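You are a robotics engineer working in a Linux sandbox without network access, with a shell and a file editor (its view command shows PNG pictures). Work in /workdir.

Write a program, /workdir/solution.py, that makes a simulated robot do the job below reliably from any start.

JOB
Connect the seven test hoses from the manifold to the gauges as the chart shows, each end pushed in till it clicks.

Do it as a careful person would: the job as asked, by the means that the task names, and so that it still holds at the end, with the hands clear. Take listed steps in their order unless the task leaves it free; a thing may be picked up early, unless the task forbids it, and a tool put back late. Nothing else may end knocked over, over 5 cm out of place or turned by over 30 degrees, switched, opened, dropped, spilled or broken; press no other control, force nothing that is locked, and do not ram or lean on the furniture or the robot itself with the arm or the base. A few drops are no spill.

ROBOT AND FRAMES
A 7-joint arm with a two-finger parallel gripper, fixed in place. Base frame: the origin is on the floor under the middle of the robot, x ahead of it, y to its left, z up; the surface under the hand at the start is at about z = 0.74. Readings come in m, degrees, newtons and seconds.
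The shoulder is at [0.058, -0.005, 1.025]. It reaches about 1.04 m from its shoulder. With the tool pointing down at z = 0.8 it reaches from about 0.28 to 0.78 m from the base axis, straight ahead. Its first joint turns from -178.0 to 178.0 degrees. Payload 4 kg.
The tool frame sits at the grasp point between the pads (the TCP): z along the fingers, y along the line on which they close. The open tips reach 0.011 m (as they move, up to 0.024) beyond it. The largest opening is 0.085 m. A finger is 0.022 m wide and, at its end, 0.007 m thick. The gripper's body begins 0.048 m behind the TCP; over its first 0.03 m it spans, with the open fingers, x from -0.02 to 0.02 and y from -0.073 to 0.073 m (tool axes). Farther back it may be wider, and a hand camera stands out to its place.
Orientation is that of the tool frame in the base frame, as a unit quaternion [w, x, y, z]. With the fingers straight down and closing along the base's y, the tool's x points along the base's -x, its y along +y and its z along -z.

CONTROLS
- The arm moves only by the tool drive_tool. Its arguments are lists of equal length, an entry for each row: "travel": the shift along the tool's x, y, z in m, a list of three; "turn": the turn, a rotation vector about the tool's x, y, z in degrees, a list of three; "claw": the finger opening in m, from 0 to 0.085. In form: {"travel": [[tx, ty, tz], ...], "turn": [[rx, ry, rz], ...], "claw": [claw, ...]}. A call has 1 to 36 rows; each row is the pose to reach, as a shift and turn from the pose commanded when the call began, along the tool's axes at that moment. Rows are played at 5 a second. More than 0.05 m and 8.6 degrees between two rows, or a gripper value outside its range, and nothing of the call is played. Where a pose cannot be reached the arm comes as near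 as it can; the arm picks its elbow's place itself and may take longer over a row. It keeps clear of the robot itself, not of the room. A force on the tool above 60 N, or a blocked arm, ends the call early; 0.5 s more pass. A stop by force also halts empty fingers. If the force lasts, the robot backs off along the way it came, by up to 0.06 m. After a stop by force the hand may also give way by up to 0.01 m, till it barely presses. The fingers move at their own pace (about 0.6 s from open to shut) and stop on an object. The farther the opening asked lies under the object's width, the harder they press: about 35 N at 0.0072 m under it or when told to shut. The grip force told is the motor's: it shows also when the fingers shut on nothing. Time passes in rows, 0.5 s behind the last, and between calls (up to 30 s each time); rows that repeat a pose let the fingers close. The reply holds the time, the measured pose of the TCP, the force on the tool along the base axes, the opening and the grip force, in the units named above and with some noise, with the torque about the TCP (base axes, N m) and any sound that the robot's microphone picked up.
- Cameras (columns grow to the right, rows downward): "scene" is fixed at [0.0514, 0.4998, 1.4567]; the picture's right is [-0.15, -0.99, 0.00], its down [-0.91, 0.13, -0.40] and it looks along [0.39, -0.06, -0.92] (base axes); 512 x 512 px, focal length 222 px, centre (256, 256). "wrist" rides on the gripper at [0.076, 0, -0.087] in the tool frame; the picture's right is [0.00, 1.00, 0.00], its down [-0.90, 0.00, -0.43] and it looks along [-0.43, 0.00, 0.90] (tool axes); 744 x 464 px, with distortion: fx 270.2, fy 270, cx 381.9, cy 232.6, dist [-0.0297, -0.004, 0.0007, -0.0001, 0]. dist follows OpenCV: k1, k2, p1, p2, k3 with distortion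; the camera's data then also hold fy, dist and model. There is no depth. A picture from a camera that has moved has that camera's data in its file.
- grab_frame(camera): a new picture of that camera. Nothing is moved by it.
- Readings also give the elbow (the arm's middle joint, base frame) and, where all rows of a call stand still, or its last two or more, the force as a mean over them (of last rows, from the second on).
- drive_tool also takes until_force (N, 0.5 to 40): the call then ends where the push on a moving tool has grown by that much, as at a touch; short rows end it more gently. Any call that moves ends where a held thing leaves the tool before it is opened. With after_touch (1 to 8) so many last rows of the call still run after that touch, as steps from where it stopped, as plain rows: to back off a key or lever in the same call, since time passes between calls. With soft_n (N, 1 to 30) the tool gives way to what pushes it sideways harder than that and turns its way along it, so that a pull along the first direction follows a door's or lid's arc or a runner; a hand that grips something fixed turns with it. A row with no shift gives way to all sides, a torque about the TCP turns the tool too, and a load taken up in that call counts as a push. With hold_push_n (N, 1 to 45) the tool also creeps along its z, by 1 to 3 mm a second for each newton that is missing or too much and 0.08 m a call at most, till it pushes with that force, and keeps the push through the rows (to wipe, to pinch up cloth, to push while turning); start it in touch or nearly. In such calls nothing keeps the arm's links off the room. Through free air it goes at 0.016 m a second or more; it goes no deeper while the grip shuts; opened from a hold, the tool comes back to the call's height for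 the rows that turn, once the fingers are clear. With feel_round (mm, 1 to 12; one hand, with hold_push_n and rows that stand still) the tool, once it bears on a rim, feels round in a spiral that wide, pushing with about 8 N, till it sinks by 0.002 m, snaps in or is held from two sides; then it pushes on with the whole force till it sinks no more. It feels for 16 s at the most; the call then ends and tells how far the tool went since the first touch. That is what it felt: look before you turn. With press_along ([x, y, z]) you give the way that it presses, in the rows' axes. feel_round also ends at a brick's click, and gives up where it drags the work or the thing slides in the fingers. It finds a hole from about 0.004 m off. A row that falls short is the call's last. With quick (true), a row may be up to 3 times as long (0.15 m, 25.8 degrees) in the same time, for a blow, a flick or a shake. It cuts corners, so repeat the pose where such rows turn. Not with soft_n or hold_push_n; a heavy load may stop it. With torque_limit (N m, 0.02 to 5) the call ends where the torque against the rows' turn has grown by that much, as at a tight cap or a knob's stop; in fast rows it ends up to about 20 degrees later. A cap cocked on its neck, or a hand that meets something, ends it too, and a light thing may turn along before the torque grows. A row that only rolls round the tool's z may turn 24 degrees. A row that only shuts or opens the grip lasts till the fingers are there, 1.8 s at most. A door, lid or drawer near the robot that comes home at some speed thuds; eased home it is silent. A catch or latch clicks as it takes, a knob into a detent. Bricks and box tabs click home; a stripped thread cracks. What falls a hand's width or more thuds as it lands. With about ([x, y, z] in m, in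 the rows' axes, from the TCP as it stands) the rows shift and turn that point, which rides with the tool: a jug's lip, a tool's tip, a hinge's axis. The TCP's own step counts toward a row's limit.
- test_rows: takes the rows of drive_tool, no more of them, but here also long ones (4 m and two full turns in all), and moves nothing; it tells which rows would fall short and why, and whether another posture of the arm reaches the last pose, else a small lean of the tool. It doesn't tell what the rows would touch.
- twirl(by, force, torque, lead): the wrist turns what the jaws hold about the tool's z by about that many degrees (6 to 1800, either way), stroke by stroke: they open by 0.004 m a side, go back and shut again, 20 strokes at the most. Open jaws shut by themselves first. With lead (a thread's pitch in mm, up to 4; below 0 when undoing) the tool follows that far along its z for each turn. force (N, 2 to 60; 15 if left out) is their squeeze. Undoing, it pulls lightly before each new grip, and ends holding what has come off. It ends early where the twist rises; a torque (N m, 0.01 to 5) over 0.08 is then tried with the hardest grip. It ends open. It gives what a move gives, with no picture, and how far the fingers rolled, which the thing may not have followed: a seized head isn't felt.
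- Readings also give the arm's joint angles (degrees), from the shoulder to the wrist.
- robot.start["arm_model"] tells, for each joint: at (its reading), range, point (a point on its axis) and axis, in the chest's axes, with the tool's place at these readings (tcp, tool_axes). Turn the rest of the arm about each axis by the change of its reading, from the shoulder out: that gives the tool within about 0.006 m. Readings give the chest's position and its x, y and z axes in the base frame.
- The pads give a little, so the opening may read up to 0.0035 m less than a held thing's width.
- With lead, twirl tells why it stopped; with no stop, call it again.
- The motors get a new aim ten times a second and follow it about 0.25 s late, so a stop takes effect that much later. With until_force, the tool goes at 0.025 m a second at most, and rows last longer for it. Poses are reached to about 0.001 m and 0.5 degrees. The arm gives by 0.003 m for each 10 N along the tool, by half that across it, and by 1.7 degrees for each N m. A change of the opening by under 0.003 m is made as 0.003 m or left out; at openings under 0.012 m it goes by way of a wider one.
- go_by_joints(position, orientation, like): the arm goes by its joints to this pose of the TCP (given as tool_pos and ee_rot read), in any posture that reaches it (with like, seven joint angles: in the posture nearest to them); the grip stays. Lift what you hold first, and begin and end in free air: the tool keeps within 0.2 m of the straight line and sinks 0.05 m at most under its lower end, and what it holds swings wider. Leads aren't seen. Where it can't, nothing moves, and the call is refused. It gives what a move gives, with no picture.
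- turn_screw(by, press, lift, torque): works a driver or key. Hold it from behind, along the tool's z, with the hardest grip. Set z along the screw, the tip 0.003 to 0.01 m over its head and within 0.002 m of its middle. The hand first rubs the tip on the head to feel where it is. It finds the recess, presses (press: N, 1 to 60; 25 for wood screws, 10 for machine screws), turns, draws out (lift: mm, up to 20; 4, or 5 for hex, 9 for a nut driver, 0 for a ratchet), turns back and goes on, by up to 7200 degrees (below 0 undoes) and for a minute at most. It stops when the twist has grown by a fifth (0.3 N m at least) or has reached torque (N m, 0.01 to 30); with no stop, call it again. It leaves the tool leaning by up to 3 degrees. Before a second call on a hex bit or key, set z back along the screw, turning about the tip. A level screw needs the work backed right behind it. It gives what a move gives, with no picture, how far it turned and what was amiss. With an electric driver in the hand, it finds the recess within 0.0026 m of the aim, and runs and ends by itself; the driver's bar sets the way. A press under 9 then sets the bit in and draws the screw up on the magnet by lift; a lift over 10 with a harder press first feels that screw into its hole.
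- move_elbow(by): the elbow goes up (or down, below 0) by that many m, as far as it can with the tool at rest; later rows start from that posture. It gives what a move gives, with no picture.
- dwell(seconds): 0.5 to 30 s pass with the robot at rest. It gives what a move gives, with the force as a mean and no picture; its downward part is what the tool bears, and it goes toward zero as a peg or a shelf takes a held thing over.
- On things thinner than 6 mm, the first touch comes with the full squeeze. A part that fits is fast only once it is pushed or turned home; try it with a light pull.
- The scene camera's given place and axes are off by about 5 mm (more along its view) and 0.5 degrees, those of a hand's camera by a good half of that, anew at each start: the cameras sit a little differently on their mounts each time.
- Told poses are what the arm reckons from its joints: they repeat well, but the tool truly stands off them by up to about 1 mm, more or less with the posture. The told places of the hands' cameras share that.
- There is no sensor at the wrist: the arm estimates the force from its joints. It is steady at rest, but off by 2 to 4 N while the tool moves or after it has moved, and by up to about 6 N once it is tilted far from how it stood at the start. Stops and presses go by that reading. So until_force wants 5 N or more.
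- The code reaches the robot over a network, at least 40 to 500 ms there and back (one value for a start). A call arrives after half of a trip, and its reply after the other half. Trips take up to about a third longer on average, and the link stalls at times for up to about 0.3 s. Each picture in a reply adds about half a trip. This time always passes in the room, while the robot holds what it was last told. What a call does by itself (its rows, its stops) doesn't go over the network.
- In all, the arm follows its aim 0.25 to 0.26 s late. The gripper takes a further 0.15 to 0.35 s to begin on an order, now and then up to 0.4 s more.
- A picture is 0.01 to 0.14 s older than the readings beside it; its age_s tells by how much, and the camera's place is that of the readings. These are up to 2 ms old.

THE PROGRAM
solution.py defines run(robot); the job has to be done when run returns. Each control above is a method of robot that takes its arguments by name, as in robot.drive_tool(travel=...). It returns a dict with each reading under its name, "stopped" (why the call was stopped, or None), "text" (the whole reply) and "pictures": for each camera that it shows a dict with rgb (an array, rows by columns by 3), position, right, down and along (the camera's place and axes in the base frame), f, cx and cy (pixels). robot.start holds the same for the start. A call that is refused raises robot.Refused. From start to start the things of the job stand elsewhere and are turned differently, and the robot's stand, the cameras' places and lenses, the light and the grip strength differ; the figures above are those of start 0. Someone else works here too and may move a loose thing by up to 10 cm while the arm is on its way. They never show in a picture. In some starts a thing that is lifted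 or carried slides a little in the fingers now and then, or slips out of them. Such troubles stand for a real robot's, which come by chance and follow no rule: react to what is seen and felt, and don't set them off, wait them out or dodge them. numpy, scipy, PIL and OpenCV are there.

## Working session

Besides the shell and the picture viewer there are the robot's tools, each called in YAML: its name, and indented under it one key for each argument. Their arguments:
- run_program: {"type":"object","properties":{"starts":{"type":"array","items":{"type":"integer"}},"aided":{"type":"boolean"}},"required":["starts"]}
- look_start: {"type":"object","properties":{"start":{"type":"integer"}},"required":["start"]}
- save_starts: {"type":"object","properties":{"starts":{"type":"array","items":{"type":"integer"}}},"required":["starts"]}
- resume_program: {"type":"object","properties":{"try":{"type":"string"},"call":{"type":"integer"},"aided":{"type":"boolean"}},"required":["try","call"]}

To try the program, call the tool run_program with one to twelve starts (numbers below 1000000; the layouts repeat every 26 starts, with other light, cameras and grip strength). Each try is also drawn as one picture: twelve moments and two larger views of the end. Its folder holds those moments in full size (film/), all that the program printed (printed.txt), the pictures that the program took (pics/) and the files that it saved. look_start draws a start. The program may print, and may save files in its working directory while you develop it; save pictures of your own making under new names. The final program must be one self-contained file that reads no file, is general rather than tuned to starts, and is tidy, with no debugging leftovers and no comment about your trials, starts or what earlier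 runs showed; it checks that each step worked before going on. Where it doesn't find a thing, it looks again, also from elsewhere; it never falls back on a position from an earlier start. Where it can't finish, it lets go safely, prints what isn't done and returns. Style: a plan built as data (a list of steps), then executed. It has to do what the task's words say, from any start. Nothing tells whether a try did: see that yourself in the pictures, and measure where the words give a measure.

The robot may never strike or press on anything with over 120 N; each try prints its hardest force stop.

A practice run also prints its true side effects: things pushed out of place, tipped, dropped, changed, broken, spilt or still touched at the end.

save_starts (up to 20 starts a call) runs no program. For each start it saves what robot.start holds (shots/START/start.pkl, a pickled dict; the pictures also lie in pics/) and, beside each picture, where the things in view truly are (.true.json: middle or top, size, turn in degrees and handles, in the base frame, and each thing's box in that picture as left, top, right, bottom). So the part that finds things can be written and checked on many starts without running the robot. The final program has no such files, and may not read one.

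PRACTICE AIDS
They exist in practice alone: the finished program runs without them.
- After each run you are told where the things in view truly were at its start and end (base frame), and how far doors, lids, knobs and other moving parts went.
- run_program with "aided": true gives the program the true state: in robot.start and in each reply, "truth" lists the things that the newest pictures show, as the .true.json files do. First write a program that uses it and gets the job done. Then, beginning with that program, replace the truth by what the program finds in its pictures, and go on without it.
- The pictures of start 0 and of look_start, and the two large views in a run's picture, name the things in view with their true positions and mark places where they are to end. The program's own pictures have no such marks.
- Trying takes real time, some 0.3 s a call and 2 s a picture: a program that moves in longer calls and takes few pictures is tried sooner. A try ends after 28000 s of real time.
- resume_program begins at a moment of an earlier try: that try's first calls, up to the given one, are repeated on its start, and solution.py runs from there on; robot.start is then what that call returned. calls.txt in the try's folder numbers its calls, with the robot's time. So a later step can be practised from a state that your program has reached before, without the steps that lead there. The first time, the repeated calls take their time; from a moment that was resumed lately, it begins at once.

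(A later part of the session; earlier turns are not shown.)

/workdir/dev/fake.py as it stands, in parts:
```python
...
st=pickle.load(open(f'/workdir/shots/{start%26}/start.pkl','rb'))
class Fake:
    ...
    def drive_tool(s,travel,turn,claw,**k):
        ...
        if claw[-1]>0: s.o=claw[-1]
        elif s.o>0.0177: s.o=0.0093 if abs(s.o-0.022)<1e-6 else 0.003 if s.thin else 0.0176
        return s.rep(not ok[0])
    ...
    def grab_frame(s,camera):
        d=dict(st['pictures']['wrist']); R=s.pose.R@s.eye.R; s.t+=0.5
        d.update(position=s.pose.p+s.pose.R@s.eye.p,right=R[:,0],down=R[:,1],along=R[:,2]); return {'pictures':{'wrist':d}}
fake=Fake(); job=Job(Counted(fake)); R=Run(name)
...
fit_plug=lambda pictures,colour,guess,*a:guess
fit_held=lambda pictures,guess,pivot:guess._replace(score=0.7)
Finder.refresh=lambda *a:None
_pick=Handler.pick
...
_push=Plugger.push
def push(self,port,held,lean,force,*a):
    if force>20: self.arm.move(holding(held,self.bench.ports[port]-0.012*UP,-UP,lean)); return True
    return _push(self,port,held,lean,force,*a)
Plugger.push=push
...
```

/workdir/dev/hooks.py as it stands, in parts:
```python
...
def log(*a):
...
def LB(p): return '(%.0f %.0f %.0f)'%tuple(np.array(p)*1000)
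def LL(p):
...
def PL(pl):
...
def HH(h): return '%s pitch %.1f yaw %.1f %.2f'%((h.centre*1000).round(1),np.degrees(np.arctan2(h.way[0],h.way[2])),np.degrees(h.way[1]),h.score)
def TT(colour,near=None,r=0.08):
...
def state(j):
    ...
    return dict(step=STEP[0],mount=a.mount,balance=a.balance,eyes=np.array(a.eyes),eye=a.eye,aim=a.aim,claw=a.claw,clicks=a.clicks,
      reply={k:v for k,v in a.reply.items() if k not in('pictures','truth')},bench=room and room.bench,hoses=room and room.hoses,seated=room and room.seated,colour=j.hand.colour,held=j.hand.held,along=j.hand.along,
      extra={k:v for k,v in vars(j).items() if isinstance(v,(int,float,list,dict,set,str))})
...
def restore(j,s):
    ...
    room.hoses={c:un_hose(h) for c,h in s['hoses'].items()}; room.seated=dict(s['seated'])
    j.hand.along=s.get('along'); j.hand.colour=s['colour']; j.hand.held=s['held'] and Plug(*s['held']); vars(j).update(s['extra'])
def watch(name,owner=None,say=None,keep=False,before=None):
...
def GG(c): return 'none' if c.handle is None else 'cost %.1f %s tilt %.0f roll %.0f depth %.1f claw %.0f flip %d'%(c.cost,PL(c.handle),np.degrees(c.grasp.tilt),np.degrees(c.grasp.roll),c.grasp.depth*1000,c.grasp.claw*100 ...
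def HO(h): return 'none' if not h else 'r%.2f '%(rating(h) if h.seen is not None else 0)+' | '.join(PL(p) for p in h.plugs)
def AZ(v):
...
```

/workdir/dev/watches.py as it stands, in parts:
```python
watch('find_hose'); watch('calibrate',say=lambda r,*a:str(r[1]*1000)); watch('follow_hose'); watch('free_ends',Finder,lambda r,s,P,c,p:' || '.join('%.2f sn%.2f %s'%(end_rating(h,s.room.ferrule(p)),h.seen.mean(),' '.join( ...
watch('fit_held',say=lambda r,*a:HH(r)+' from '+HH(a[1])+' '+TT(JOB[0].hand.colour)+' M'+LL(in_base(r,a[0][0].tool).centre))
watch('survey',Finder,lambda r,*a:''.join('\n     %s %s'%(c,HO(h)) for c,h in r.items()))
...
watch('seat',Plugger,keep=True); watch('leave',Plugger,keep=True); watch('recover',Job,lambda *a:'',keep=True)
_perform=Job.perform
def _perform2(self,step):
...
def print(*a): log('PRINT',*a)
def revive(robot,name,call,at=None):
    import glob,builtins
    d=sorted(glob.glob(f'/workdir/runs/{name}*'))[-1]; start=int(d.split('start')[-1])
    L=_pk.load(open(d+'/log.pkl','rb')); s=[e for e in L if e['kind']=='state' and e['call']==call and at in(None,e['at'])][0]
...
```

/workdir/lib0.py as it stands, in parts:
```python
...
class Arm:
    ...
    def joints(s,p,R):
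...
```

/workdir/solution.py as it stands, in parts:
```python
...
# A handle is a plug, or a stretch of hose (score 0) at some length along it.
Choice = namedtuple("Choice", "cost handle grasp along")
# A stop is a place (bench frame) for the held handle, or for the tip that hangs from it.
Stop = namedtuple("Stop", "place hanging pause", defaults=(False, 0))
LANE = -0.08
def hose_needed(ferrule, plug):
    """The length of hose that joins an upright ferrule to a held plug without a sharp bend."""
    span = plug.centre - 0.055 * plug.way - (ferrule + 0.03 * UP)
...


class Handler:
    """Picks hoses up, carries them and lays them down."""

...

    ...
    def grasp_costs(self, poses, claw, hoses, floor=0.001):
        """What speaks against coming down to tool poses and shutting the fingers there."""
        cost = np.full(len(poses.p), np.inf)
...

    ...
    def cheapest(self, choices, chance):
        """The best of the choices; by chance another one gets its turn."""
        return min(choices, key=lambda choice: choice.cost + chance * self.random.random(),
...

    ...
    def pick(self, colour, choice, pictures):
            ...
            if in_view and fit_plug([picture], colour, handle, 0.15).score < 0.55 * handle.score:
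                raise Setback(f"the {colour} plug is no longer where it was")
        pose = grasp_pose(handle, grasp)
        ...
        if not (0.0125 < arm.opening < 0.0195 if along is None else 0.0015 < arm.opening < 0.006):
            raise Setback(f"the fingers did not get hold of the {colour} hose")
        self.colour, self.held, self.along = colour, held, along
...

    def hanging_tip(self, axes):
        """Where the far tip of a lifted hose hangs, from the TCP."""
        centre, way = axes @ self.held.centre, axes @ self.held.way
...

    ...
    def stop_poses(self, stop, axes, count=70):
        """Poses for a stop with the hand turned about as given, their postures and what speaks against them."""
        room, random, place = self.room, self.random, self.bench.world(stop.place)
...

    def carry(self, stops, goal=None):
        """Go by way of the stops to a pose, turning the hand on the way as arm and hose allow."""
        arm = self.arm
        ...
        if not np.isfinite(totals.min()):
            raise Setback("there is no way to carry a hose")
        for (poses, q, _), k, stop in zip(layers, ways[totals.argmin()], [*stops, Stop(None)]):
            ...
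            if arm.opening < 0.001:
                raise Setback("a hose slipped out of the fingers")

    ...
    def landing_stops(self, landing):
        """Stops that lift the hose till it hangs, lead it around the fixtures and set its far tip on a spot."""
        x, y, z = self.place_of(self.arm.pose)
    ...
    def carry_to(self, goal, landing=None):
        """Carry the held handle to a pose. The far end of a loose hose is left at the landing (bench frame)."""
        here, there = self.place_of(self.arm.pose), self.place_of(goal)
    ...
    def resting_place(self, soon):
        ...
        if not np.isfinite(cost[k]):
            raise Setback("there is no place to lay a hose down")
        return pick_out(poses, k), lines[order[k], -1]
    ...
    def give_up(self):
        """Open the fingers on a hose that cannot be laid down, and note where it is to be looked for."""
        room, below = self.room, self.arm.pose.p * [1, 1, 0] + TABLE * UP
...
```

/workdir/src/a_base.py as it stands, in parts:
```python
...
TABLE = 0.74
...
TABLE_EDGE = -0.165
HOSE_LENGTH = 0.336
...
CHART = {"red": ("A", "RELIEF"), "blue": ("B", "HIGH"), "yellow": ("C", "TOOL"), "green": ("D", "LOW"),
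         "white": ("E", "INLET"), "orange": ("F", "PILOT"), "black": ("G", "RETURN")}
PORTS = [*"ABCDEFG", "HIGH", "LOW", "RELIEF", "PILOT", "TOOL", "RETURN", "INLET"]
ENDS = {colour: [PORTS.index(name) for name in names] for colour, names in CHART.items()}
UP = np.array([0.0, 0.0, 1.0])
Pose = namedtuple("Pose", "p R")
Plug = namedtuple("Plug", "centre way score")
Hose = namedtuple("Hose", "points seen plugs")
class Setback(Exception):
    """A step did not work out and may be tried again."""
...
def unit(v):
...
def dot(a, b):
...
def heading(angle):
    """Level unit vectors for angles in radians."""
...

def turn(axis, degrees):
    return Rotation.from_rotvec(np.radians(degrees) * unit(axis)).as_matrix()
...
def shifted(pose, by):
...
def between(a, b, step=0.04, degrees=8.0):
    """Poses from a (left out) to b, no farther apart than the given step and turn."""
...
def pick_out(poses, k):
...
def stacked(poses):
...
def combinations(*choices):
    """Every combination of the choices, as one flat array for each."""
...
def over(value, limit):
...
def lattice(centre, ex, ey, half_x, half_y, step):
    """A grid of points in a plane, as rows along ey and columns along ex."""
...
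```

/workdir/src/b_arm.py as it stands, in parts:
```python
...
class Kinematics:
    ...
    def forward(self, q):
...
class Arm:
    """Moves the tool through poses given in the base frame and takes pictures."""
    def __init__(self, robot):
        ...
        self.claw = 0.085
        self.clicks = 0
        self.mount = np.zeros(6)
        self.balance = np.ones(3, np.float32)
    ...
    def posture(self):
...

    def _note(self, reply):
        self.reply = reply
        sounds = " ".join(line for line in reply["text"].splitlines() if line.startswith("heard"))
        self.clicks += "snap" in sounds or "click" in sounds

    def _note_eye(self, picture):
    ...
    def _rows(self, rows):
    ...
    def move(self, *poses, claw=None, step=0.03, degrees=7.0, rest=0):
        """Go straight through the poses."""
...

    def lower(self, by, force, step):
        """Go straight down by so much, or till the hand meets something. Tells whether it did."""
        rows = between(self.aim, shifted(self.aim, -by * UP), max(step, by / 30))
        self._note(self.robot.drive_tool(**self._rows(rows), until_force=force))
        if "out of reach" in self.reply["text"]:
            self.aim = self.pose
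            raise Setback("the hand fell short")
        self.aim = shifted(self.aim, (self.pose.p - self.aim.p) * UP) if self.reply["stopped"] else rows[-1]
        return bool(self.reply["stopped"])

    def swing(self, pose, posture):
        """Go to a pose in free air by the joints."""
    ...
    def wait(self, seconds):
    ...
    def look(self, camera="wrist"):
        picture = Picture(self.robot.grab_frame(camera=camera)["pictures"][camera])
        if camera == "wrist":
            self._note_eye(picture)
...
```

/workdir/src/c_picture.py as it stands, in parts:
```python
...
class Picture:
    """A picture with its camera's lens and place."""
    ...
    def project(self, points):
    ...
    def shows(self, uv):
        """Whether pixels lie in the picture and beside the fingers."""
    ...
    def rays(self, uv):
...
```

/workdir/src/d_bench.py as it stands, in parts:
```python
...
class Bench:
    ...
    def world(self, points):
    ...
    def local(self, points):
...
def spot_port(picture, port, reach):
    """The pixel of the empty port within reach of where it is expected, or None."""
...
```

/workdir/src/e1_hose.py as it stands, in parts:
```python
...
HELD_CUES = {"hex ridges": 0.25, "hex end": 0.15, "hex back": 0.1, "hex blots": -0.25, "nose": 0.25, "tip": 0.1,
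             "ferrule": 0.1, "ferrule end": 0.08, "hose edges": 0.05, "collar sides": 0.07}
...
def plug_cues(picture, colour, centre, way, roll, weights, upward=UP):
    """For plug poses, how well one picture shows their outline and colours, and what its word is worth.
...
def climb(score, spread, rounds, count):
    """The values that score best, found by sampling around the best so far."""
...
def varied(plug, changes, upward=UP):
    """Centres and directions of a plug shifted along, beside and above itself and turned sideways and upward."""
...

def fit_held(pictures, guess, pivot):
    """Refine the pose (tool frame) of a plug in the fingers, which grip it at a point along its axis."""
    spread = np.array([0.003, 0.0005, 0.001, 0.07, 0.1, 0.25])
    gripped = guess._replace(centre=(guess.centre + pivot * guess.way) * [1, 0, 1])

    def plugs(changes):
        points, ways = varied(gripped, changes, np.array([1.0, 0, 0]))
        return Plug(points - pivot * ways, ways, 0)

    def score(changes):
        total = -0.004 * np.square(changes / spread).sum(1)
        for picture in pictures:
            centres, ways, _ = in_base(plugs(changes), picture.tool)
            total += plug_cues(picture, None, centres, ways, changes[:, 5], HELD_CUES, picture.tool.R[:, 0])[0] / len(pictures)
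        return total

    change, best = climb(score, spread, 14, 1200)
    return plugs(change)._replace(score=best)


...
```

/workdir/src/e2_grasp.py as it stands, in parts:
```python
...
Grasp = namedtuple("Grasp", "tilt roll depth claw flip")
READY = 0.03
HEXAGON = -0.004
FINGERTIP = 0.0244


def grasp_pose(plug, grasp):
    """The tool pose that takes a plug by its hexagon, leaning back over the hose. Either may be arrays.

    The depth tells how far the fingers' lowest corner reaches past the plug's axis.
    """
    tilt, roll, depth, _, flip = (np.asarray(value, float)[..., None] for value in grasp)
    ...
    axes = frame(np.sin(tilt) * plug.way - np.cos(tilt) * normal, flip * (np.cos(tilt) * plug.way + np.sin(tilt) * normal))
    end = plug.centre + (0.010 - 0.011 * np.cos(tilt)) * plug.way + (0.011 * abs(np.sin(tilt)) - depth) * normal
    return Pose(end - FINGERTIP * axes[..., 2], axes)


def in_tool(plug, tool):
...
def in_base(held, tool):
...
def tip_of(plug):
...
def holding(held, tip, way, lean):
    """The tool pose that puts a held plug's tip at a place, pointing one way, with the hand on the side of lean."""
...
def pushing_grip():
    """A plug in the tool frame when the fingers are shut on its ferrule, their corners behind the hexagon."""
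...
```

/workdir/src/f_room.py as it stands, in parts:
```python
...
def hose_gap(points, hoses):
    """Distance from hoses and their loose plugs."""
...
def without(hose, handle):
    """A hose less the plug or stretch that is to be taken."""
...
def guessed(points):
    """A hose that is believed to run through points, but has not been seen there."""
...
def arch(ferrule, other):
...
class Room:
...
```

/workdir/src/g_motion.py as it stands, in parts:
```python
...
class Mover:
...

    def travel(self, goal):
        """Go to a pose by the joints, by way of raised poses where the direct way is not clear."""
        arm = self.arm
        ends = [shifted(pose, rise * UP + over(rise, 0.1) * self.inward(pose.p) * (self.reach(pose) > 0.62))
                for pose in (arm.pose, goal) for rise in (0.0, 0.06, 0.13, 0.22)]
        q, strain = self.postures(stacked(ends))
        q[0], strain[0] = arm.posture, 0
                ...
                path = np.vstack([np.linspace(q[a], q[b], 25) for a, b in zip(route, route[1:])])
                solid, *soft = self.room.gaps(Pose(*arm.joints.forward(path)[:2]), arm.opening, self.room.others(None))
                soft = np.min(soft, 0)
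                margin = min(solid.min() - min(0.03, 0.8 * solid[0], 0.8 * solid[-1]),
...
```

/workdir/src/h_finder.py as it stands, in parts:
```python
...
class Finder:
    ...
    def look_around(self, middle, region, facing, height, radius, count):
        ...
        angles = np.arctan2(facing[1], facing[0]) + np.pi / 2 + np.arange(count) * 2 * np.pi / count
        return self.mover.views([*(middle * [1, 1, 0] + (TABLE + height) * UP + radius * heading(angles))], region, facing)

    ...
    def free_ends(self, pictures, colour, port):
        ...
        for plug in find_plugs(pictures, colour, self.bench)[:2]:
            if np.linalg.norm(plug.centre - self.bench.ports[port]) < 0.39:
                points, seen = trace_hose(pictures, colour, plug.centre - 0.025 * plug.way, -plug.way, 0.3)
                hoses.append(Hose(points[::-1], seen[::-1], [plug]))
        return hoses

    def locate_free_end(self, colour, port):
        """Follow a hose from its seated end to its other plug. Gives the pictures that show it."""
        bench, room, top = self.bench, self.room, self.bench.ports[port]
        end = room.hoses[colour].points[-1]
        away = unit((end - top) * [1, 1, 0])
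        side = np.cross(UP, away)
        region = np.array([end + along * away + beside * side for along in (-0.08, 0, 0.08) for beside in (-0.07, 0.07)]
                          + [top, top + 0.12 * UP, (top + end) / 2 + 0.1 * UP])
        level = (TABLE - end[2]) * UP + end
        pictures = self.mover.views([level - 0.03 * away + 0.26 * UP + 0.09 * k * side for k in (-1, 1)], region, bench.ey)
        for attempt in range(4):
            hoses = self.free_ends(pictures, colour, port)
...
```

```bash
cd /workdir && for d in runs/027_*; do echo == $d; grep -E "PRINT|FAILED" $d/log.txt | cut -c1-150; done; cat dev/t_push.py; export OMP_NUM_THREADS=1; python3 dev/t_push.py 2>&1 | cut -c1-220 | head -50
```

```text
== runs/027_start0
PRINT plug the white hose into INLET: the fingers did not get hold of the white hose
PRINT plug the yellow hose into TOOL: the arm was stopped on its way
PRINT plug the yellow hose into TOOL: the fingers did not get hold of the yellow hose
PRINT plug the yellow hose into TOOL: the fingers did not get hold of the yellow hose
PRINT plug the yellow hose into TOOL: the fingers did not get hold of the yellow hose
PRINT plug the orange hose into F: the arm was stopped on its way
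PRINT plug the red hose into A: the hand was stopped or fell short
PRINT plug the red hose into A: the fingers did not get hold of the red hose
== runs/027_start12
PRINT plug the yellow hose into C: the fingers came down on something
PRINT plug the yellow hose into TOOL: the plug did not find port TOOL
PRINT plug the white hose into INLET: the fingers came down on something
PRINT plug the white hose into INLET: the plug did not stay in port INLET
== runs/027_start14
PRINT plug the black hose into RETURN: the plug did not stay in port RETURN
PRINT plug the black hose into RETURN: the plug did not find port RETURN
PRINT plug the black hose into RETURN: no plug of the black hose can be taken
PRINT plug the black hose into RETURN: the plug did not find port RETURN
PRINT plug the black hose into RETURN: no plug of the black hose can be taken
===== FAILED plug the black hose into RETURN
PRINT Not done: could not plug the black hose into RETURN.
PRINT plug the orange hose into F: the hand was stopped or fell short
PRINT plug the orange hose into F: the plug sticks at the mouth of port F
== runs/027_start2
PRINT plug the orange hose into F: the plug sticks at the mouth of port F
PRINT plug the orange hose into F: the plug did not find port F
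PRINT plug the orange hose into PILOT: the plug did not stay in port PILOT
PRINT plug the orange hose into PILOT: the fingers did not get hold of the orange hose
PRINT plug the orange hose into PILOT: the fingers did not get hold of the orange hose
PRINT plug the orange hose into PILOT: the fingers came down on something
PRINT plug the orange hose into PILOT: the fingers did not get hold of the orange hose
===== FAILED plug the orange hose into PILOT
PRINT Not done: could not plug the orange hose into PILOT.
== runs/027_start20
PRINT plug the orange hose into F: the plug sticks at the mouth of port F
PRINT plug the orange hose into F: the plug is no longer held well
PRINT plug the orange hose into F: the plug did not find port F
PRINT plug the orange hose into F: the plug did not find port F
PRINT plug the orange hose into F: the plug sticks at the mouth of port F
===== FAILED plug the orange hose into F
PRINT Not done: could not plug the orange hose into F.
import sys,glob; sys.path.insert(0,'/workdir/dev')
from common import *
for name in sys.argv[1:]:
  for d in sorted(glob.glob(f'/workdir/runs/{name}*')):
    L=pickle.load(open(d+'/log.pkl','rb')); M={e['call']:e for e in L if e['kind']=='move'}; last=0
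    for e in L:
        if e['kind']=='state' and e['at']=='seat': b=Bench(*e['state']['bench'][1:]); col=e['state']['colour']; last=e['call']
        if e['kind']=='push':
            port,held,lean,force=e['args'][:4]; held=Plug(*held); side=np.cross(UP,lean)
            if force>20:
                out=[]; f0=M[last+4]['F']
                for c in range(last+4,e['call']):
                    m=M[c]; P=Pose(*m['pose']); pl=in_base(held,P); r=pl.centre-0.012*pl.way-b.ports[port]
                    T=[t for t in m['truth'] if t[0]==col+' hose plug' and np.linalg.norm(t[1]-b.ports[port])<0.03]
                    out.append('%.1f,%.1f,%.0fN%s'%(r@lean*1000,r@side*1000,m['F'][2]-f0[2],'/%s'%T[0][2] if T else ''))
                print(d.split('_')[-1][5:],PORTS[port][:2],'ok' if e['result'] else 'NO',' '.join(out[:1]+out[2:]))
            last=e['call']
```

```bash
cd /workdir && grep -n "=====" runs/027_start20/log.txt | tail -4; awk '/plug the orange hose into F$/{f=1} f' runs/027_start20/log.txt | grep -vE "PIC|^[0-9]+ (drive|go_by|dwell)" | cut -c1-200 | head -60
```

```text
479:===== 384 t=675 clear the way for the orange hose
480:===== 384 t=675 plug the orange hose into F
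1091:===== FAILED plug the orange hose into F
1093:===== 918 t=1442 plug the orange hose into PILOT
===== 384 t=675 plug the orange hose into F
< 388 locate 1.8s orange 2 pics r2.90 (-236.8 22.9 8.0) az-16 el3 s0.77 | (-226.0 60.8 8.4) az-17 el2 s0.79 
< 388 plugging_grasp 0.1s cost 0.2 (-236.8 22.9 8.0) az-16 el3 s0.77 tilt 50 roll 0 depth 5.8 claw 28 flip 1
< 394 pick 0.3s o 0.0173 [-4.4 -0.4 23.8] pitch 39.9 yaw -0.1 0.76
> 394 carry (-237 23 202) (-250 23 35)h (-240 -80 35)h (-139 -87 35)h (-39 -95 25)h (-39 -95 -20)h (38 -38 205)
< 403 bring 0.3s lean -10 land (-39 -95 9)
< 405 fit_held 0.2s [-4.3 -0.5 24.1] pitch 40.2 yaw -0.5 0.55 from [-4.4 -0.4 23.8] pitch 39.9 yaw -0.1 0.76 T(87.4 -0.1 80.0) tilt 2 M(89.0 0.9 79.8)
< 407 fit_held 0.2s [-3.2 -0.4 24. ] pitch 45.0 yaw -0.5 0.63 from [-4.3 -0.5 24.1] pitch 40.2 yaw -0.5 0.55 T(88.4 -1.1 73.0) tilt 2 M(90.3 -0.5 71.8)
< 422 fit_held 0.2s [-2.9 -0.4 25.1] pitch 52.2 yaw 1.0 0.61 from [-3.2 -0.4 24. ] pitch 45.0 yaw -0.5 0.63 T(88.4 -0.1 71.0) tilt 6 M(89.7 -0.2 69.7)
< 443 fit_held 0.2s [-5.2  1.  25. ] pitch 46.6 yaw 7.0 0.58 from [-2.9 -0.4 25.1] pitch 52.2 yaw 1.0 0.61 T(87.4 -1.1 73.0) tilt 13 M(86.7 -1.6 73.2)
< 470 fit_held 0.2s [-6.   0.3 25.6] pitch 39.2 yaw 2.1 0.50 from [-5.2  1.  25. ] pitch 46.6 yaw 7.0 0.58 T(89.4 -1.1 71.0) tilt 11 M(88.0 -1.0 71.3)
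< 484 enter 1.5s depth 3.0 T(89.4 0.9 64.0) tilt 2
< 488 push 0.0s False depth 0.7 T(90.4 -0.1 66.0) tilt 4
< 488 seat SETBACK the plug sticks at the mouth of port F
PRINT plug the orange hose into F: the plug sticks at the mouth of port F
< 489 resting_place 0.2s (240.0 200.0 11.5) az135 el-0 s0.50 end (430.1 9.9 7.5)
> 489 carry (91 -1 202) (250 -1 35)h (340 4 35)h (430 10 25)h (430 10 -20)h (316 124 165)
< 502 recover 0.4s 
< 506 locate 2.2s orange 2 pics r2.82 (240.4 194.8 6.3) az100 el-0 s0.82 | (359.0 19.5 5.8) az-67 el2 s0.78 T(239.0 194.9 8.0) tilt 90 T(358.3 20.8 8.0) tilt 92
< 506 plugging_grasp 0.1s cost 0.7 (359.0 19.5 5.8) az-67 el2 s0.78 tilt 50 roll 0 depth 4.0 claw 28 flip 1
< 512 pick 0.3s o 0.0173 [-5.5 -0.4 25. ] pitch 40.1 yaw 0.0 0.79
> 512 carry (358 20 202) (358 20 35)h (240 -80 35)h (101 -87 35)h (-39 -95 25)h (-39 -95 -20)h (38 -38 205)
< 521 bring 0.3s lean 0 land (-39 -95 9)
< 523 fit_held 0.3s [-5.1  1.  25.1] pitch 44.2 yaw 5.5 0.46 from [-5.5 -0.4 25. ] pitch 40.1 yaw 0.0 0.79 T(89.4 -0.1 79.0) tilt 1 M(90.1 -1.2 78.6)
< 525 fit_held 0.2s [-4.7  1.  24.2] pitch 54.2 yaw 6.8 0.42 from [-5.1  1.  25.1] pitch 44.2 yaw 5.5 0.46 T(88.4 0.9 73.0) tilt 8 M(90.5 0.0 72.3)
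< 543 fit_held 0.3s [-4.6 -0.  24.3] pitch 50.1 yaw 0.9 0.34 from [-4.7  1.  24.2] pitch 54.2 yaw 6.8 0.42 T(88.4 0.9 72.0) tilt 16 M(90.3 1.0 71.5)
< 543 enter SETBACK the plug is no longer held well
PRINT plug the orange hose into F: the plug is no longer held well
< 544 resting_place 0.3s (240.0 200.0 11.5) az135 el0 s0.34 end (430.1 9.9 7.5)
> 544 carry (91 -0 202) (250 -0 35)h (340 5 35)h (430 10 25)h (430 10 -20)h (316 124 165)
< 557 recover 0.5s 
< 561 locate 1.8s orange 2 pics r2.78 (405.8 46.6 7.3) az29 el-1 s0.74 | (240.3 211.7 11.9) az72 el-23 s0.74 T(405.1 48.1 8.0) tilt 90
< 561 plugging_grasp 0.2s cost 1.4 (240.3 211.7 11.9) az72 el-23 s0.74 tilt 46 roll 0 depth 10.0 claw 28 flip 1
< 568 pick 0.3s o 0.0152 [ 0.2 -0.5 21.3] pitch 43.9 yaw -0.0 0.75
> 568 carry (238 213 202) (250 213 35)h (269 63 35)h (287 -86 25)h (287 -86 -20)h (169 -34 205)
< 576 bring 0.4s lean -160 land (287 -86 9)
< 578 fit_held 0.3s [-0.5 -0.5 21.8] pitch 43.2 yaw 1.5 0.64 from [ 0.2 -0.5 21.3] pitch 43.9 yaw -0.0 0.75 T(89.4 1.9 81.0) tilt 3 M(91.3 1.6 80.2)
< 580 fit_held 0.3s [-1.  -0.6 22.4] pitch 40.2 yaw 1.4 0.56 from [-0.5 -0.5 21.8] pitch 43.2 yaw 1.5 0.64 T(89.4 -0.1 74.0) tilt 3 M(92.6 0.7 72.6)
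< 595 fit_held 0.3s [-0.8 -0.4 22.8] pitch 42.2 yaw 1.5 0.60 from [-1.  -0.6 22.4] pitch 40.2 yaw 1.4 0.56 T(85.4 -0.2 72.0) tilt 1 M(88.9 0.3 70.6)
< 617 fit_held 0.3s [-1.  -0.4 22.3] pitch 45.2 yaw 1.6 0.59 from [-0.8 -0.4 22.8] pitch 42.2 yaw 1.5 0.60 T(86.4 -0.2 72.0) tilt 2 M(89.4 -0.1 71.0)
< 646 fit_held 0.3s [-0.7 -0.3 22.2] pitch 47.8 yaw 1.6 0.61 from [-1.  -0.4 22.3] pitch 45.2 yaw 1.6 0.59 T(90.4 2.9 73.0) tilt 3 M(93.1 3.3 71.6)
< 678 enter SETBACK the plug did not find port F
PRINT plug the orange hose into F: the plug did not find port F
< 679 resting_place 0.3s (240.0 200.0 11.5) az135 el0 s0.61 end (430.1 9.9 7.5)
> 679 carry (99 2 202) (250 2 35)h (340 6 35)h (430 10 25)h (430 10 -20)h (316 124 165)
< 692 recover 0.5s 
< 696 locate 4.4s orange 2 pics r2.80 (250.4 209.2 13.0) az69 el-20 s0.73 | (442.3 77.1 7.1) az22 el-2 s0.76 T(441.9 78.4 8.0) tilt 90
< 696 plugging_grasp 0.2s cost 1.1 (442.3 77.1 7.1) az22 el-2 s0.76 tilt 50 roll 5 depth 4.0 claw 28 flip 1
< 702 pick 0.3s o 0.0152 [-5.4 -1.1 24.3] pitch 40.1 yaw 0.3 0.71
> 702 carry (441 78 202) (441 78 35)h (340 -1 35)h (240 -80 35)h (101 -87 35)h (-39 -95 25)h (-39 -95 -20)h (38 -38 205)
< 712 bring 0.4s lean 0 land (-39 -95 9)
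< 714 fit_held 0.3s [-7.  -0.5 22.7] pitch 30.8 yaw -3.6 0.43 from [-5.4 -1.1 24.3] pitch 40.1 yaw 0.3 0.71 T(85.4 -0.2 80.0) tilt 2 M(89.2 -0.4 81.6)
< 716 fit_held 0.3s [-7.3 -0.6 21.9] pitch 26.3 yaw -7.7 0.49 from [-7.  -0.5 22.7] pitch 30.8 yaw -3.6 0.43 T(86.4 0.8 70.0) tilt 11 M(90.4 1.0 72.9)
< 731 fit_held 0.3s [-7.  -0.1 21.4] pitch 28.6 yaw -6.9 0.49 from [-7.3 -0.6 21.9] pitch 26.3 yaw -7.7 0.49 T(86.4 -0.2 69.0) tilt 17 M(90.9 -0.5 72.4)
< 752 fit_held 0.3s [-6.4 -1.3 21.7] pitch 29.5 yaw -10.0 0.49 from [-7.  -0.1 21.4] pitch 28.6 yaw -6.9 0.49 T(86.4 -0.2 69.0) tilt 14 M(91.3 0.2 71.2)
< 779 fit_held 0.2s [-6.4 -0.8 22. ] pitch 36.2 yaw -8.9 0.49 from [-6.4 -1.3 21.7] pitch 29.5 yaw -10.0 0.49 T(85.4 -1.2 70.0) tilt 15 M(89.3 -1.5 72.3)
< 811 enter SETBACK the plug did not find port F
PRINT plug the orange hose into F: the plug did not find port F
< 812 resting_place 0.3s (240.0 200.0 11.5) az135 el-0 s0.49 end (430.1 9.9 7.5)
> 812 carry (86 -1 202) (250 -1 35)h (340 4 35)h (430 10 25)h (430 10 -20)h (316 124 165)
```

```bash
cd /workdir && export OMP_NUM_THREADS=1; python3 dev/t_push.py 027 2>&1 | cut -c1-260 | head -40
```

```text
0 E ok -0.6,-0.3,0N/3 -0.4,-0.5,13N/4 0.5,-0.5,19N/5 0.6,-0.4,20N/6 0.7,-0.5,23N/6 0.6,-0.4,25N/6 0.8,-0.2,26N/6 0.5,-0.3,25N/6 0.3,-0.2,26N/6 0.2,-0.2,24N/5 -2.9,-0.2,22N/1
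0 IN ok -0.8,0.0,0N/3 -0.4,-0.1,10N/4 -0.2,-0.3,15N/4 0.2,-0.8,18N/5 0.3,-0.7,21N/6 0.3,-0.5,22N/6 0.4,-0.6,24N/6 0.4,-0.4,25N/6 0.4,-0.3,25N/6 0.7,-0.3,25N/6 0.7,-0.2,25N/6 0.5,-0.3,25N/6 0.1,-0.3,25N/5 -3.1,-0.3,21N/0
0 G ok -1.2,0.8,0N -1.8,0.1,12N -1.4,0.1,18N 0.4,-0.2,15N
0 RE ok 0.1,0.3,0N -0.0,-0.6,10N -0.3,-1.0,14N -1.2,-1.0,18N -1.0,-0.5,21N -1.0,-0.5,23N -1.0,-0.5,23N 1.2,-0.3,20N
0 C ok 0.3,0.2,0N/3 -0.2,0.6,12N/3 -2.0,0.1,14N/0 -1.9,-0.3,13N/1
0 TO ok -0.3,0.5,0N/3 -0.3,-0.8,10N/3 -0.1,-0.8,12N/3 -0.2,-0.9,16N/3 0.0,-0.4,16N/2
0 F ok -1.5,0.4,0N -0.9,-0.0,13N -0.9,-0.3,18N -0.1,-0.1,19N
0 PI ok -0.5,-0.3,0N -0.2,-0.5,10N 0.0,-0.1,14N -0.0,-0.5,18N -0.8,-0.2,16N
0 A ok -0.8,-0.2,0N/3 -0.5,-0.5,10N/3 0.1,-0.7,17N/2 0.8,-0.2,15N/1
12 C ok -0.7,0.1,0N/3 -1.0,0.5,11N/3 -1.0,0.8,16N/4 -0.8,0.5,19N/4 0.8,0.1,16N/1
12 TO ok -0.3,-0.0,0N/3 0.1,-0.4,8N/3 -0.2,-0.3,12N/3 -0.3,-0.8,15N/3 -0.3,-0.8,18N/3 -1.8,-0.3,17N/1
12 G ok -0.3,-0.0,0N -1.3,-0.5,11N -1.3,-0.4,14N -0.1,-0.1,13N
12 RE ok -0.2,0.2,0N/2 -0.7,0.7,9N/2 -0.5,0.8,12N/2 -0.6,0.5,14N/2 -1.8,0.2,13N/0
12 E ok 0.2,-0.4,0N/1 -1.0,-1.0,10N/4 -1.9,-0.7,16N/5 -2.2,-0.6,21N/5 -1.2,-0.3,21N/4 0.7,-0.5,18N/0
12 IN ok -0.4,0.4,0N/3 -0.1,0.4,9N/4 -0.2,0.4,13N/4 -0.2,0.4,16N/4 -2.2,0.2,16N/1
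14 E ok 0.6,-1.2,0N/3 0.2,-0.7,13N/3 -0.5,-0.4,18N/4 -0.6,-0.2,23N/5 -0.6,-0.2,24N/4 -0.4,-0.2,24N/4 -0.4,-0.2,23N/4 1.8,-0.1,19N/1
14 IN ok 0.4,-0.2,0N/2 0.3,-0.9,11N/3 -0.2,-0.6,16N/3 -0.9,-0.6,20N/4 -1.2,-0.4,22N/5 -1.2,-0.5,24N/5 -1.1,-0.3,24N/5 -1.0,-0.3,25N/4 -0.8,-0.3,24N/4 2.0,-0.3,19N/0
14 G ok -0.3,0.1,0N -0.3,0.3,13N -1.0,0.1,18N -1.4,0.1,22N -1.3,0.1,24N -1.1,0.3,25N -0.9,0.1,24N -0.7,0.1,24N -0.6,0.3,23N -0.6,0.2,25N -0.5,0.2,26N -0.4,0.1,24N -0.4,0.1,25N -0.3,0.0,23N -0.3,0.2,25N -0.2,0.1,25N -0.4,0.1,26N -0.4,0.1,26N -0.5,0.2,25N -0.6,0
14 C ok -0.9,-0.6,0N/1 -0.4,-0.1,15N/1 -1.1,0.0,12N/0
14 TO ok 0.0,-0.0,0N/3 -0.2,-0.9,11N/3 -0.1,-0.7,15N/3 0.3,-0.4,19N/3 0.1,-0.4,22N/3 -1.3,-0.4,17N/1
14 F ok 0.7,-0.6,0N/1 -1.4,-0.4,13N/2 -2.4,-0.1,18N/3 -0.7,0.0,14N/1
2 E ok -0.5,-0.2,0N/3 -0.4,-0.4,16N/3 0.7,-0.2,15N/2
2 IN ok -0.6,-0.2,0N/0 -0.2,-0.1,13N/0 -0.3,-0.4,11N/0
2 G ok 0.7,-0.2,0N 0.4,0.3,15N -1.0,-0.1,12N
2 RE ok -0.7,-0.1,0N -0.6,-0.1,14N -0.2,-0.3,19N -0.3,-0.3,21N -0.9,-0.2,19N
2 C ok 0.0,0.8,0N/2 0.0,-0.3,16N/2 -0.3,-0.4,15N/2
2 TO ok -0.2,0.3,0N/4 0.0,-0.6,12N/4 0.4,-0.3,17N/5 0.3,-0.4,22N/5 0.3,-0.4,25N/5 0.3,-0.3,25N/5 0.4,-0.3,23N/6 0.4,-0.3,25N/6 0.5,-0.1,23N/6 0.6,-0.0,25N/6 0.7,-0.1,25N/6 0.4,-0.3,26N/6 0.1,-0.3,24N/5 -0.8,-0.2,23N/4 -2.5,0.1,17N/1
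2 F ok 0.8,-0.5,0N/2 0.4,0.2,15N/2 -1.0,-0.1,14N/1
20 E ok -0.5,0.6,0N/3 -0.1,-0.4,17N/3 0.3,-0.2,14N/2
20 IN ok 0.6,0.2,0N/4 -0.5,-0.7,13N/5 -1.9,-0.7,18N/7 -2.0,-0.4,21N/7 -1.8,-0.2,24N/7 -1.9,-0.3,25N/7 -1.7,-0.3,25N/7 -1.3,-0.4,24N/6 0.0,-0.4,23N/4 0.1,-0.4,23N/4 0.0,-0.5,26N/5 -0.1,-0.5,26N/5 -0.1,-0.4,25N/5 -0.5,-0.5,25N/5 -0.5,-0.5,25N/5 -0.6,-0.6,26N/6 -
20 G ok 0.9,0.1,0N -0.6,0.8,18N -0.7,0.3,19N -1.0,0.3,22N -0.9,0.3,25N -0.7,0.3,25N 2.2,0.3,15N
20 RE ok 1.0,0.1,0N/1 -0.7,-0.4,12N/2 -1.2,-0.5,18N/3 -0.3,-0.6,14N/1
20 C ok -0.0,0.4,0N/1 0.3,0.0,16N/1 -0.4,-0.4,14N/0
20 TO ok 0.1,0.2,0N/3 0.3,-0.9,14N/3 -0.6,-0.8,20N/4 -0.8,-0.5,21N/4 -0.8,-0.3,23N/4 0.2,-0.2,21N/2
20 PI ok 0.3,0.6,0N/2 0.1,-0.3,14N/2 -0.9,-0.5,17N/1 -1.8,0.1,17N/0
```

```bash
cd /workdir && cp -r src src_027 && python3 - <<'EOF'
import re
def sub(path, old, new, count=1):
    s=open(path).read()
    assert old in s, (path, old)
    open(path,'w').write(s.replace(old,new,count))

# ---- grasps
sub('src/e2_grasp.py','''READY = 0.03
HEXAGON = -0.004
FINGERTIP = 0.0244
''','''READY = 0.03
FINGERTIP = 0.0244
PAD = np.array([-0.006, 0, 0.021])
SQUARE = Grasp(np.radians(56), 0, 0, 0.028, 1)
''')
sub('src/e2_grasp.py','''    The depth tells how far the fingers' lowest corner reaches past the plug's axis.
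''','''    The depth tells how far the gripping point of the pads lies past the plug's axis.
''')
sub('src/e2_grasp.py','''    end = plug.centre + (0.010 - 0.011 * np.cos(tilt)) * plug.way + (0.011 * abs(np.sin(tilt)) - depth) * normal
    return Pose(end - FINGERTIP * axes[..., 2], axes)
''','''    return Pose(plug.centre - depth * normal - axes @ PAD, axes)


def settled(plug):
    """A plug that seems to lie flat on the table, laid exactly so."""
    if abs(plug.way[2]) > 0.1 or plug.centre[2] > TABLE + 0.0105:
        return plug
    return Plug(at_height(plug.centre, 0.0075), unit(plug.way * [1, 1, 0]), plug.score)
''')
sub('src/a_base.py','''def turn(axis, degrees):''','''def at_height(points, height):
    """Points moved up or down to a height over the table."""
    return points * [1, 1, 0] + (TABLE + height) * UP


def turn(axis, degrees):''')

# ---- held fit
sub('src/e1_hose.py','''def fit_held(pictures, guess, pivot):
    """Refine the pose (tool frame) of a plug in the fingers, which grip it at a point along its axis."""
    spread = np.array([0.003, 0.0005, 0.001, 0.07, 0.1, 0.25])
    gripped = guess._replace(centre=(guess.centre + pivot * guess.way) * [1, 0, 1])

    def plugs(changes):
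        points, ways = varied(gripped, changes, np.array([1.0, 0, 0]))
        return Plug(points - pivot * ways, ways, 0)

    def score(changes):
        total = -0.004 * np.square(changes / spread).sum(1)
        for picture in pictures:
            centres, ways, _ = in_base(plugs(changes), picture.tool)
            total += plug_cues(picture, None, centres, ways, changes[:, 5], HELD_CUES, picture.tool.R[:, 0])[0] / len(pictures)
        return total

    change, best = climb(score, spread, 14, 1200)
    return plugs(change)._replace(score=best)
''','''def fit_held(picture, guess, play):
    """Refine the pose (tool frame) of a plug in the fingers. Toward the camera it is given only some play."""
    spread = np.array([0.003, 0.0005, 0.001 * play, 0.07, 0.1 * play, 0.25])
    vary = partial(varied, guess._replace(centre=guess.centre * [1, 0, 1]), upward=np.array([1.0, 0, 0]))

    def score(changes):
        centres, ways, _ = in_base(Plug(*vary(changes), 0), picture.tool)
        match = plug_cues(picture, None, centres, ways, changes[:, 5], HELD_CUES, picture.tool.R[:, 0])[0]
        return match - 0.004 * np.square(changes / spread).sum(1)

    change, best = climb(score, spread, 14, 1200)
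    return Plug(*vary(change), best)
''')

# ---- arm
sub('src/b_arm.py','''        self.clicks = 0
''','''        self.clicks = self.pops = 0
''')
sub('src/b_arm.py','''    def _note(self, reply):
        self.reply = reply
        sounds = " ".join(line for line in reply["text"].splitlines() if line.startswith("heard"))
        self.clicks += "snap" in sounds or "click" in sounds
''','''    def _listen(self, reply):
        sounds = " ".join(line for line in reply["text"].splitlines() if line.startswith("heard"))
        self.clicks += "snap" in sounds or "click" in sounds
        self.pops += sounds.count("pop")
        if "pop" in sounds:
            self.aim = self.pose
            raise Setback("a plug was pulled out of its port")

    def _note(self, reply):
        self.reply = reply
        self._listen(reply)
''')
sub('src/b_arm.py','''        picture = Picture(self.robot.grab_frame(camera=camera)["pictures"][camera])
''','''        reply = self.robot.grab_frame(camera=camera)
        self._listen(reply)
        picture = Picture(reply["pictures"][camera])
''')
sub('src/b_arm.py','''    def lower(self, by, force, step):
        """Go straight down by so much, or till the hand meets something. Tells whether it did."""
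        rows = between(self.aim, shifted(self.aim, -by * UP), max(step, by / 30))
        self._note(self.robot.drive_tool(**self._rows(rows), until_force=force))
        if "out of reach" in self.reply["text"]:
            self.aim = self.pose
            raise Setback("the hand fell short")
        self.aim = shifted(self.aim, (self.pose.p - self.aim.p) * UP) if self.reply["stopped"] else rows[-1]
        return bool(self.reply["stopped"])
''','''    def feel(self, shift, force, step):
        """Go straight by a shift, or till the hand meets something. Tells whether it did."""
        rows = between(self.aim, shifted(self.aim, shift), max(step, np.linalg.norm(shift) / 30))
        self._note(self.robot.drive_tool(**self._rows(rows), until_force=force))
        if "out of reach" in self.reply["text"]:
            self.aim = self.pose
            raise Setback("the hand fell short")
        gone = unit(shift) * dot(self.pose.p - self.aim.p, unit(shift))
        self.aim = shifted(self.aim, gone) if self.reply["stopped"] else rows[-1]
        return bool(self.reply["stopped"])
''')

# ---- travel
sub('src/g_motion.py','''    def travel(self, goal):
        """Go to a pose by the joints, by way of raised poses where the direct way is not clear."""
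        arm = self.arm
        ends = [shifted(pose, rise * UP + over(rise, 0.1) * self.inward(pose.p) * (self.reach(pose) > 0.62))
                for pose in (arm.pose, goal) for rise in (0.0, 0.06, 0.13, 0.22)]
''','''    def travel(self, goal, carried=None):
        """Go to a pose by the joints, by way of raised poses where the direct way is not clear."""
        arm, hoses = self.arm, self.room.others(carried)
        ends = [shifted(pose, rise * UP + over(rise, 0.1) * self.inward(pose.p) * (self.reach(pose) > 0.62))
                for pose in (arm.pose, goal) for rise in ((0.0, 0.04, 0.08, 0.13) if carried else (0.0, 0.06, 0.13, 0.22))]
''')
sub('src/g_motion.py','''arm.opening, self.room.others(None))
                soft = np.min(soft, 0)''','''arm.opening, hoses)
                soft = np.min(soft, 0)''')
sub('src/h_finder.py','''[*(middle * [1, 1, 0] + (TABLE + height) * UP + radius * heading(angles))]''','''[*(at_height(middle, height) + radius * heading(angles))]''')
sub('src/h_finder.py','''        level = (TABLE - end[2]) * UP + end
        pictures = self.mover.views([level - 0.03 * away + 0.26 * UP + 0.09 * k * side for k in (-1, 1)], region, bench.ey)
''','''        pictures = self.mover.views([at_height(end, 0.26) - 0.03 * away + 0.09 * k * side for k in (-1, 1)], region, bench.ey)
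''')
sub('src/h_finder.py','''            if np.linalg.norm(plug.centre - self.bench.ports[port]) < 0.39:
''','''            if 0.03 < np.linalg.norm(plug.centre - self.bench.ports[port]) < 0.39:
''')
sub('src/h_finder.py','''                hoses.append(Hose(points[::-1], seen[::-1], [plug]))
        return hoses
''','''                hoses.append(Hose(points[::-1], seen[::-1], [plug]))
        return [hose._replace(plugs=[plug for plug in hose.plugs if plug.score > 0.65 or not self.on_labels(plug.centre)])
                for hose in hoses]

    def on_labels(self, point):
        """Whether a point lies on the lettering of the gauge box, which can look like a plug."""
        x, y, z = self.bench.local(point)
        return abs(x) < 0.17 and 0.095 < y < 0.125 and z < 0.052
''')
EOF
cat > src/i_hands.py <<'EOF'
# ---------------------------------------------------------------- handling hoses

# A handle is a plug, or a stretch of hose at some length along it.
Choice = namedtuple("Choice", "cost handle grasp along")
# A stop is a place (bench frame) for the held handle, or for the tip that hangs from it.
Stop = namedtuple("Stop", "place hanging pause", defaults=(False, 0))
LANE = -0.08
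# The grasps that are weighed up, as choices for each field with the best one first.
PLUG_GRASPS = Grasp(np.radians([56, 45, 35, 20, 10, 0, -10]),
                    np.radians([0, -8, 8, -16, 16, -30, 30, -45, 45, -60, 60, -90, 90, -120, 120, -150, 150, 180]),
                    (0, -0.0012), (0.028, 0.023), [1])
HOSE_GRASPS = Grasp(np.radians([0, 20, -20, 40, -40]), np.radians([0, -30, 30]),
                    (0.014, 0.006, -0.001), (0.045, 0.028, 0.018), [1, -1])


def hose_needed(ferrule, plug):
    """The length of hose that joins an upright ferrule to a held plug without a sharp bend."""
    span = plug.centre - 0.055 * plug.way - (ferrule + 0.03 * UP)
    bends = np.arccos(np.clip([unit(span)[..., 2], dot(unit(span), plug.way)], -1, 1))
    return np.linalg.norm(span, axis=-1) + 0.06 + 0.006 * (bends ** 2).sum(0)


class Handler:
    """Picks hoses up, carries them and lays them down."""

    def __init__(self, mover):
        self.arm, self.mover, self.random = mover.arm, mover, mover.random
        self.colour = self.held = self.along = None
        self.curl = 0.0

    @property
    def room(self):
        return self.mover.room

    @property
    def bench(self):
        return self.room.bench

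    @property
    def anchor(self):
        """The port in which the other end of the held hose is seated, or None."""
        return next(iter(self.room.anchors(self.colour)), None)

    def grasp_costs(self, poses, claw, hoses):
        """What speaks against coming down to tool poses and shutting the fingers there."""
        cost = np.full(len(poses.p), np.inf)
        fits = (self.room.gaps(poses, claw, [])[0] > 0.0005) & (self.mover.reach(poses) < 0.73) & (poses.R[:, 2, 2] < -0.3)
        if fits.any():
            poses = pick_out(poses, fits)
            stages = [(0, claw), (0, claw - 0.01), (0.012, claw), (0.03, claw), (0.06, claw)]
            solid, fingers, body = np.min([self.room.gaps(shifted(poses, rise * UP), opening, hoses)
                                           for rise, opening in stages], 0)
            strain = np.maximum(*(self.mover.postures(shifted(poses, rise * UP))[1] for rise in (0, 0.06)))
            cost[fits] = (np.where(solid > 0.0005, strain, np.inf) + 500 * over(0.004, fingers) + 100 * over(0.005, body)
                          + 3 * abs(poses.R[:, 2, 1]))
        return cost

    def best_grasp(self, colour, handle, along):
        options = PLUG_GRASPS if along is None else HOSE_GRASPS
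        hoses = self.room.others(colour) + [without(self.room.hoses[colour], handle)]
        choices = []
        for claw in options.claw:
            grasps = Grasp(*combinations(*options._replace(claw=claw)))
            cost = (self.grasp_costs(grasp_pose(handle, grasps), claw, hoses) + 0.8 * abs(grasps.tilt - options.tilt[0])
                    + (250 if along is None else 50) * (options.depth[0] - grasps.depth) + 0.5 * np.log(options.claw[0] / claw))
            k = cost.argmin()
            choices.append(Choice(cost[k], handle, Grasp(*(values[k] for values in grasps)), along))
        return self.cheapest(choices, 0)

    def cheapest(self, choices, chance):
        """The best of the choices; by chance another one gets its turn."""
        return min(choices, key=lambda choice: choice.cost + chance * self.random.random(),
                   default=Choice(np.inf, None, None, None))

    def plug_grasp(self, colour, chance):
        """The best grasp on a free plug of a hose."""
        return self.cheapest([self.best_grasp(colour, settled(plug), None) for plug in self.room.hoses[colour].plugs], chance)

    def hose_grasp(self, colour, chance):
        """The best grasp on a well seen stretch of the hose itself."""
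        hose, choices = self.room.hoses[colour], []
        points, ways = hose.points.copy(), unit(np.gradient(hose.points, axis=0))
        points[:, 2] = np.maximum(points[:, 2], TABLE + 0.003)
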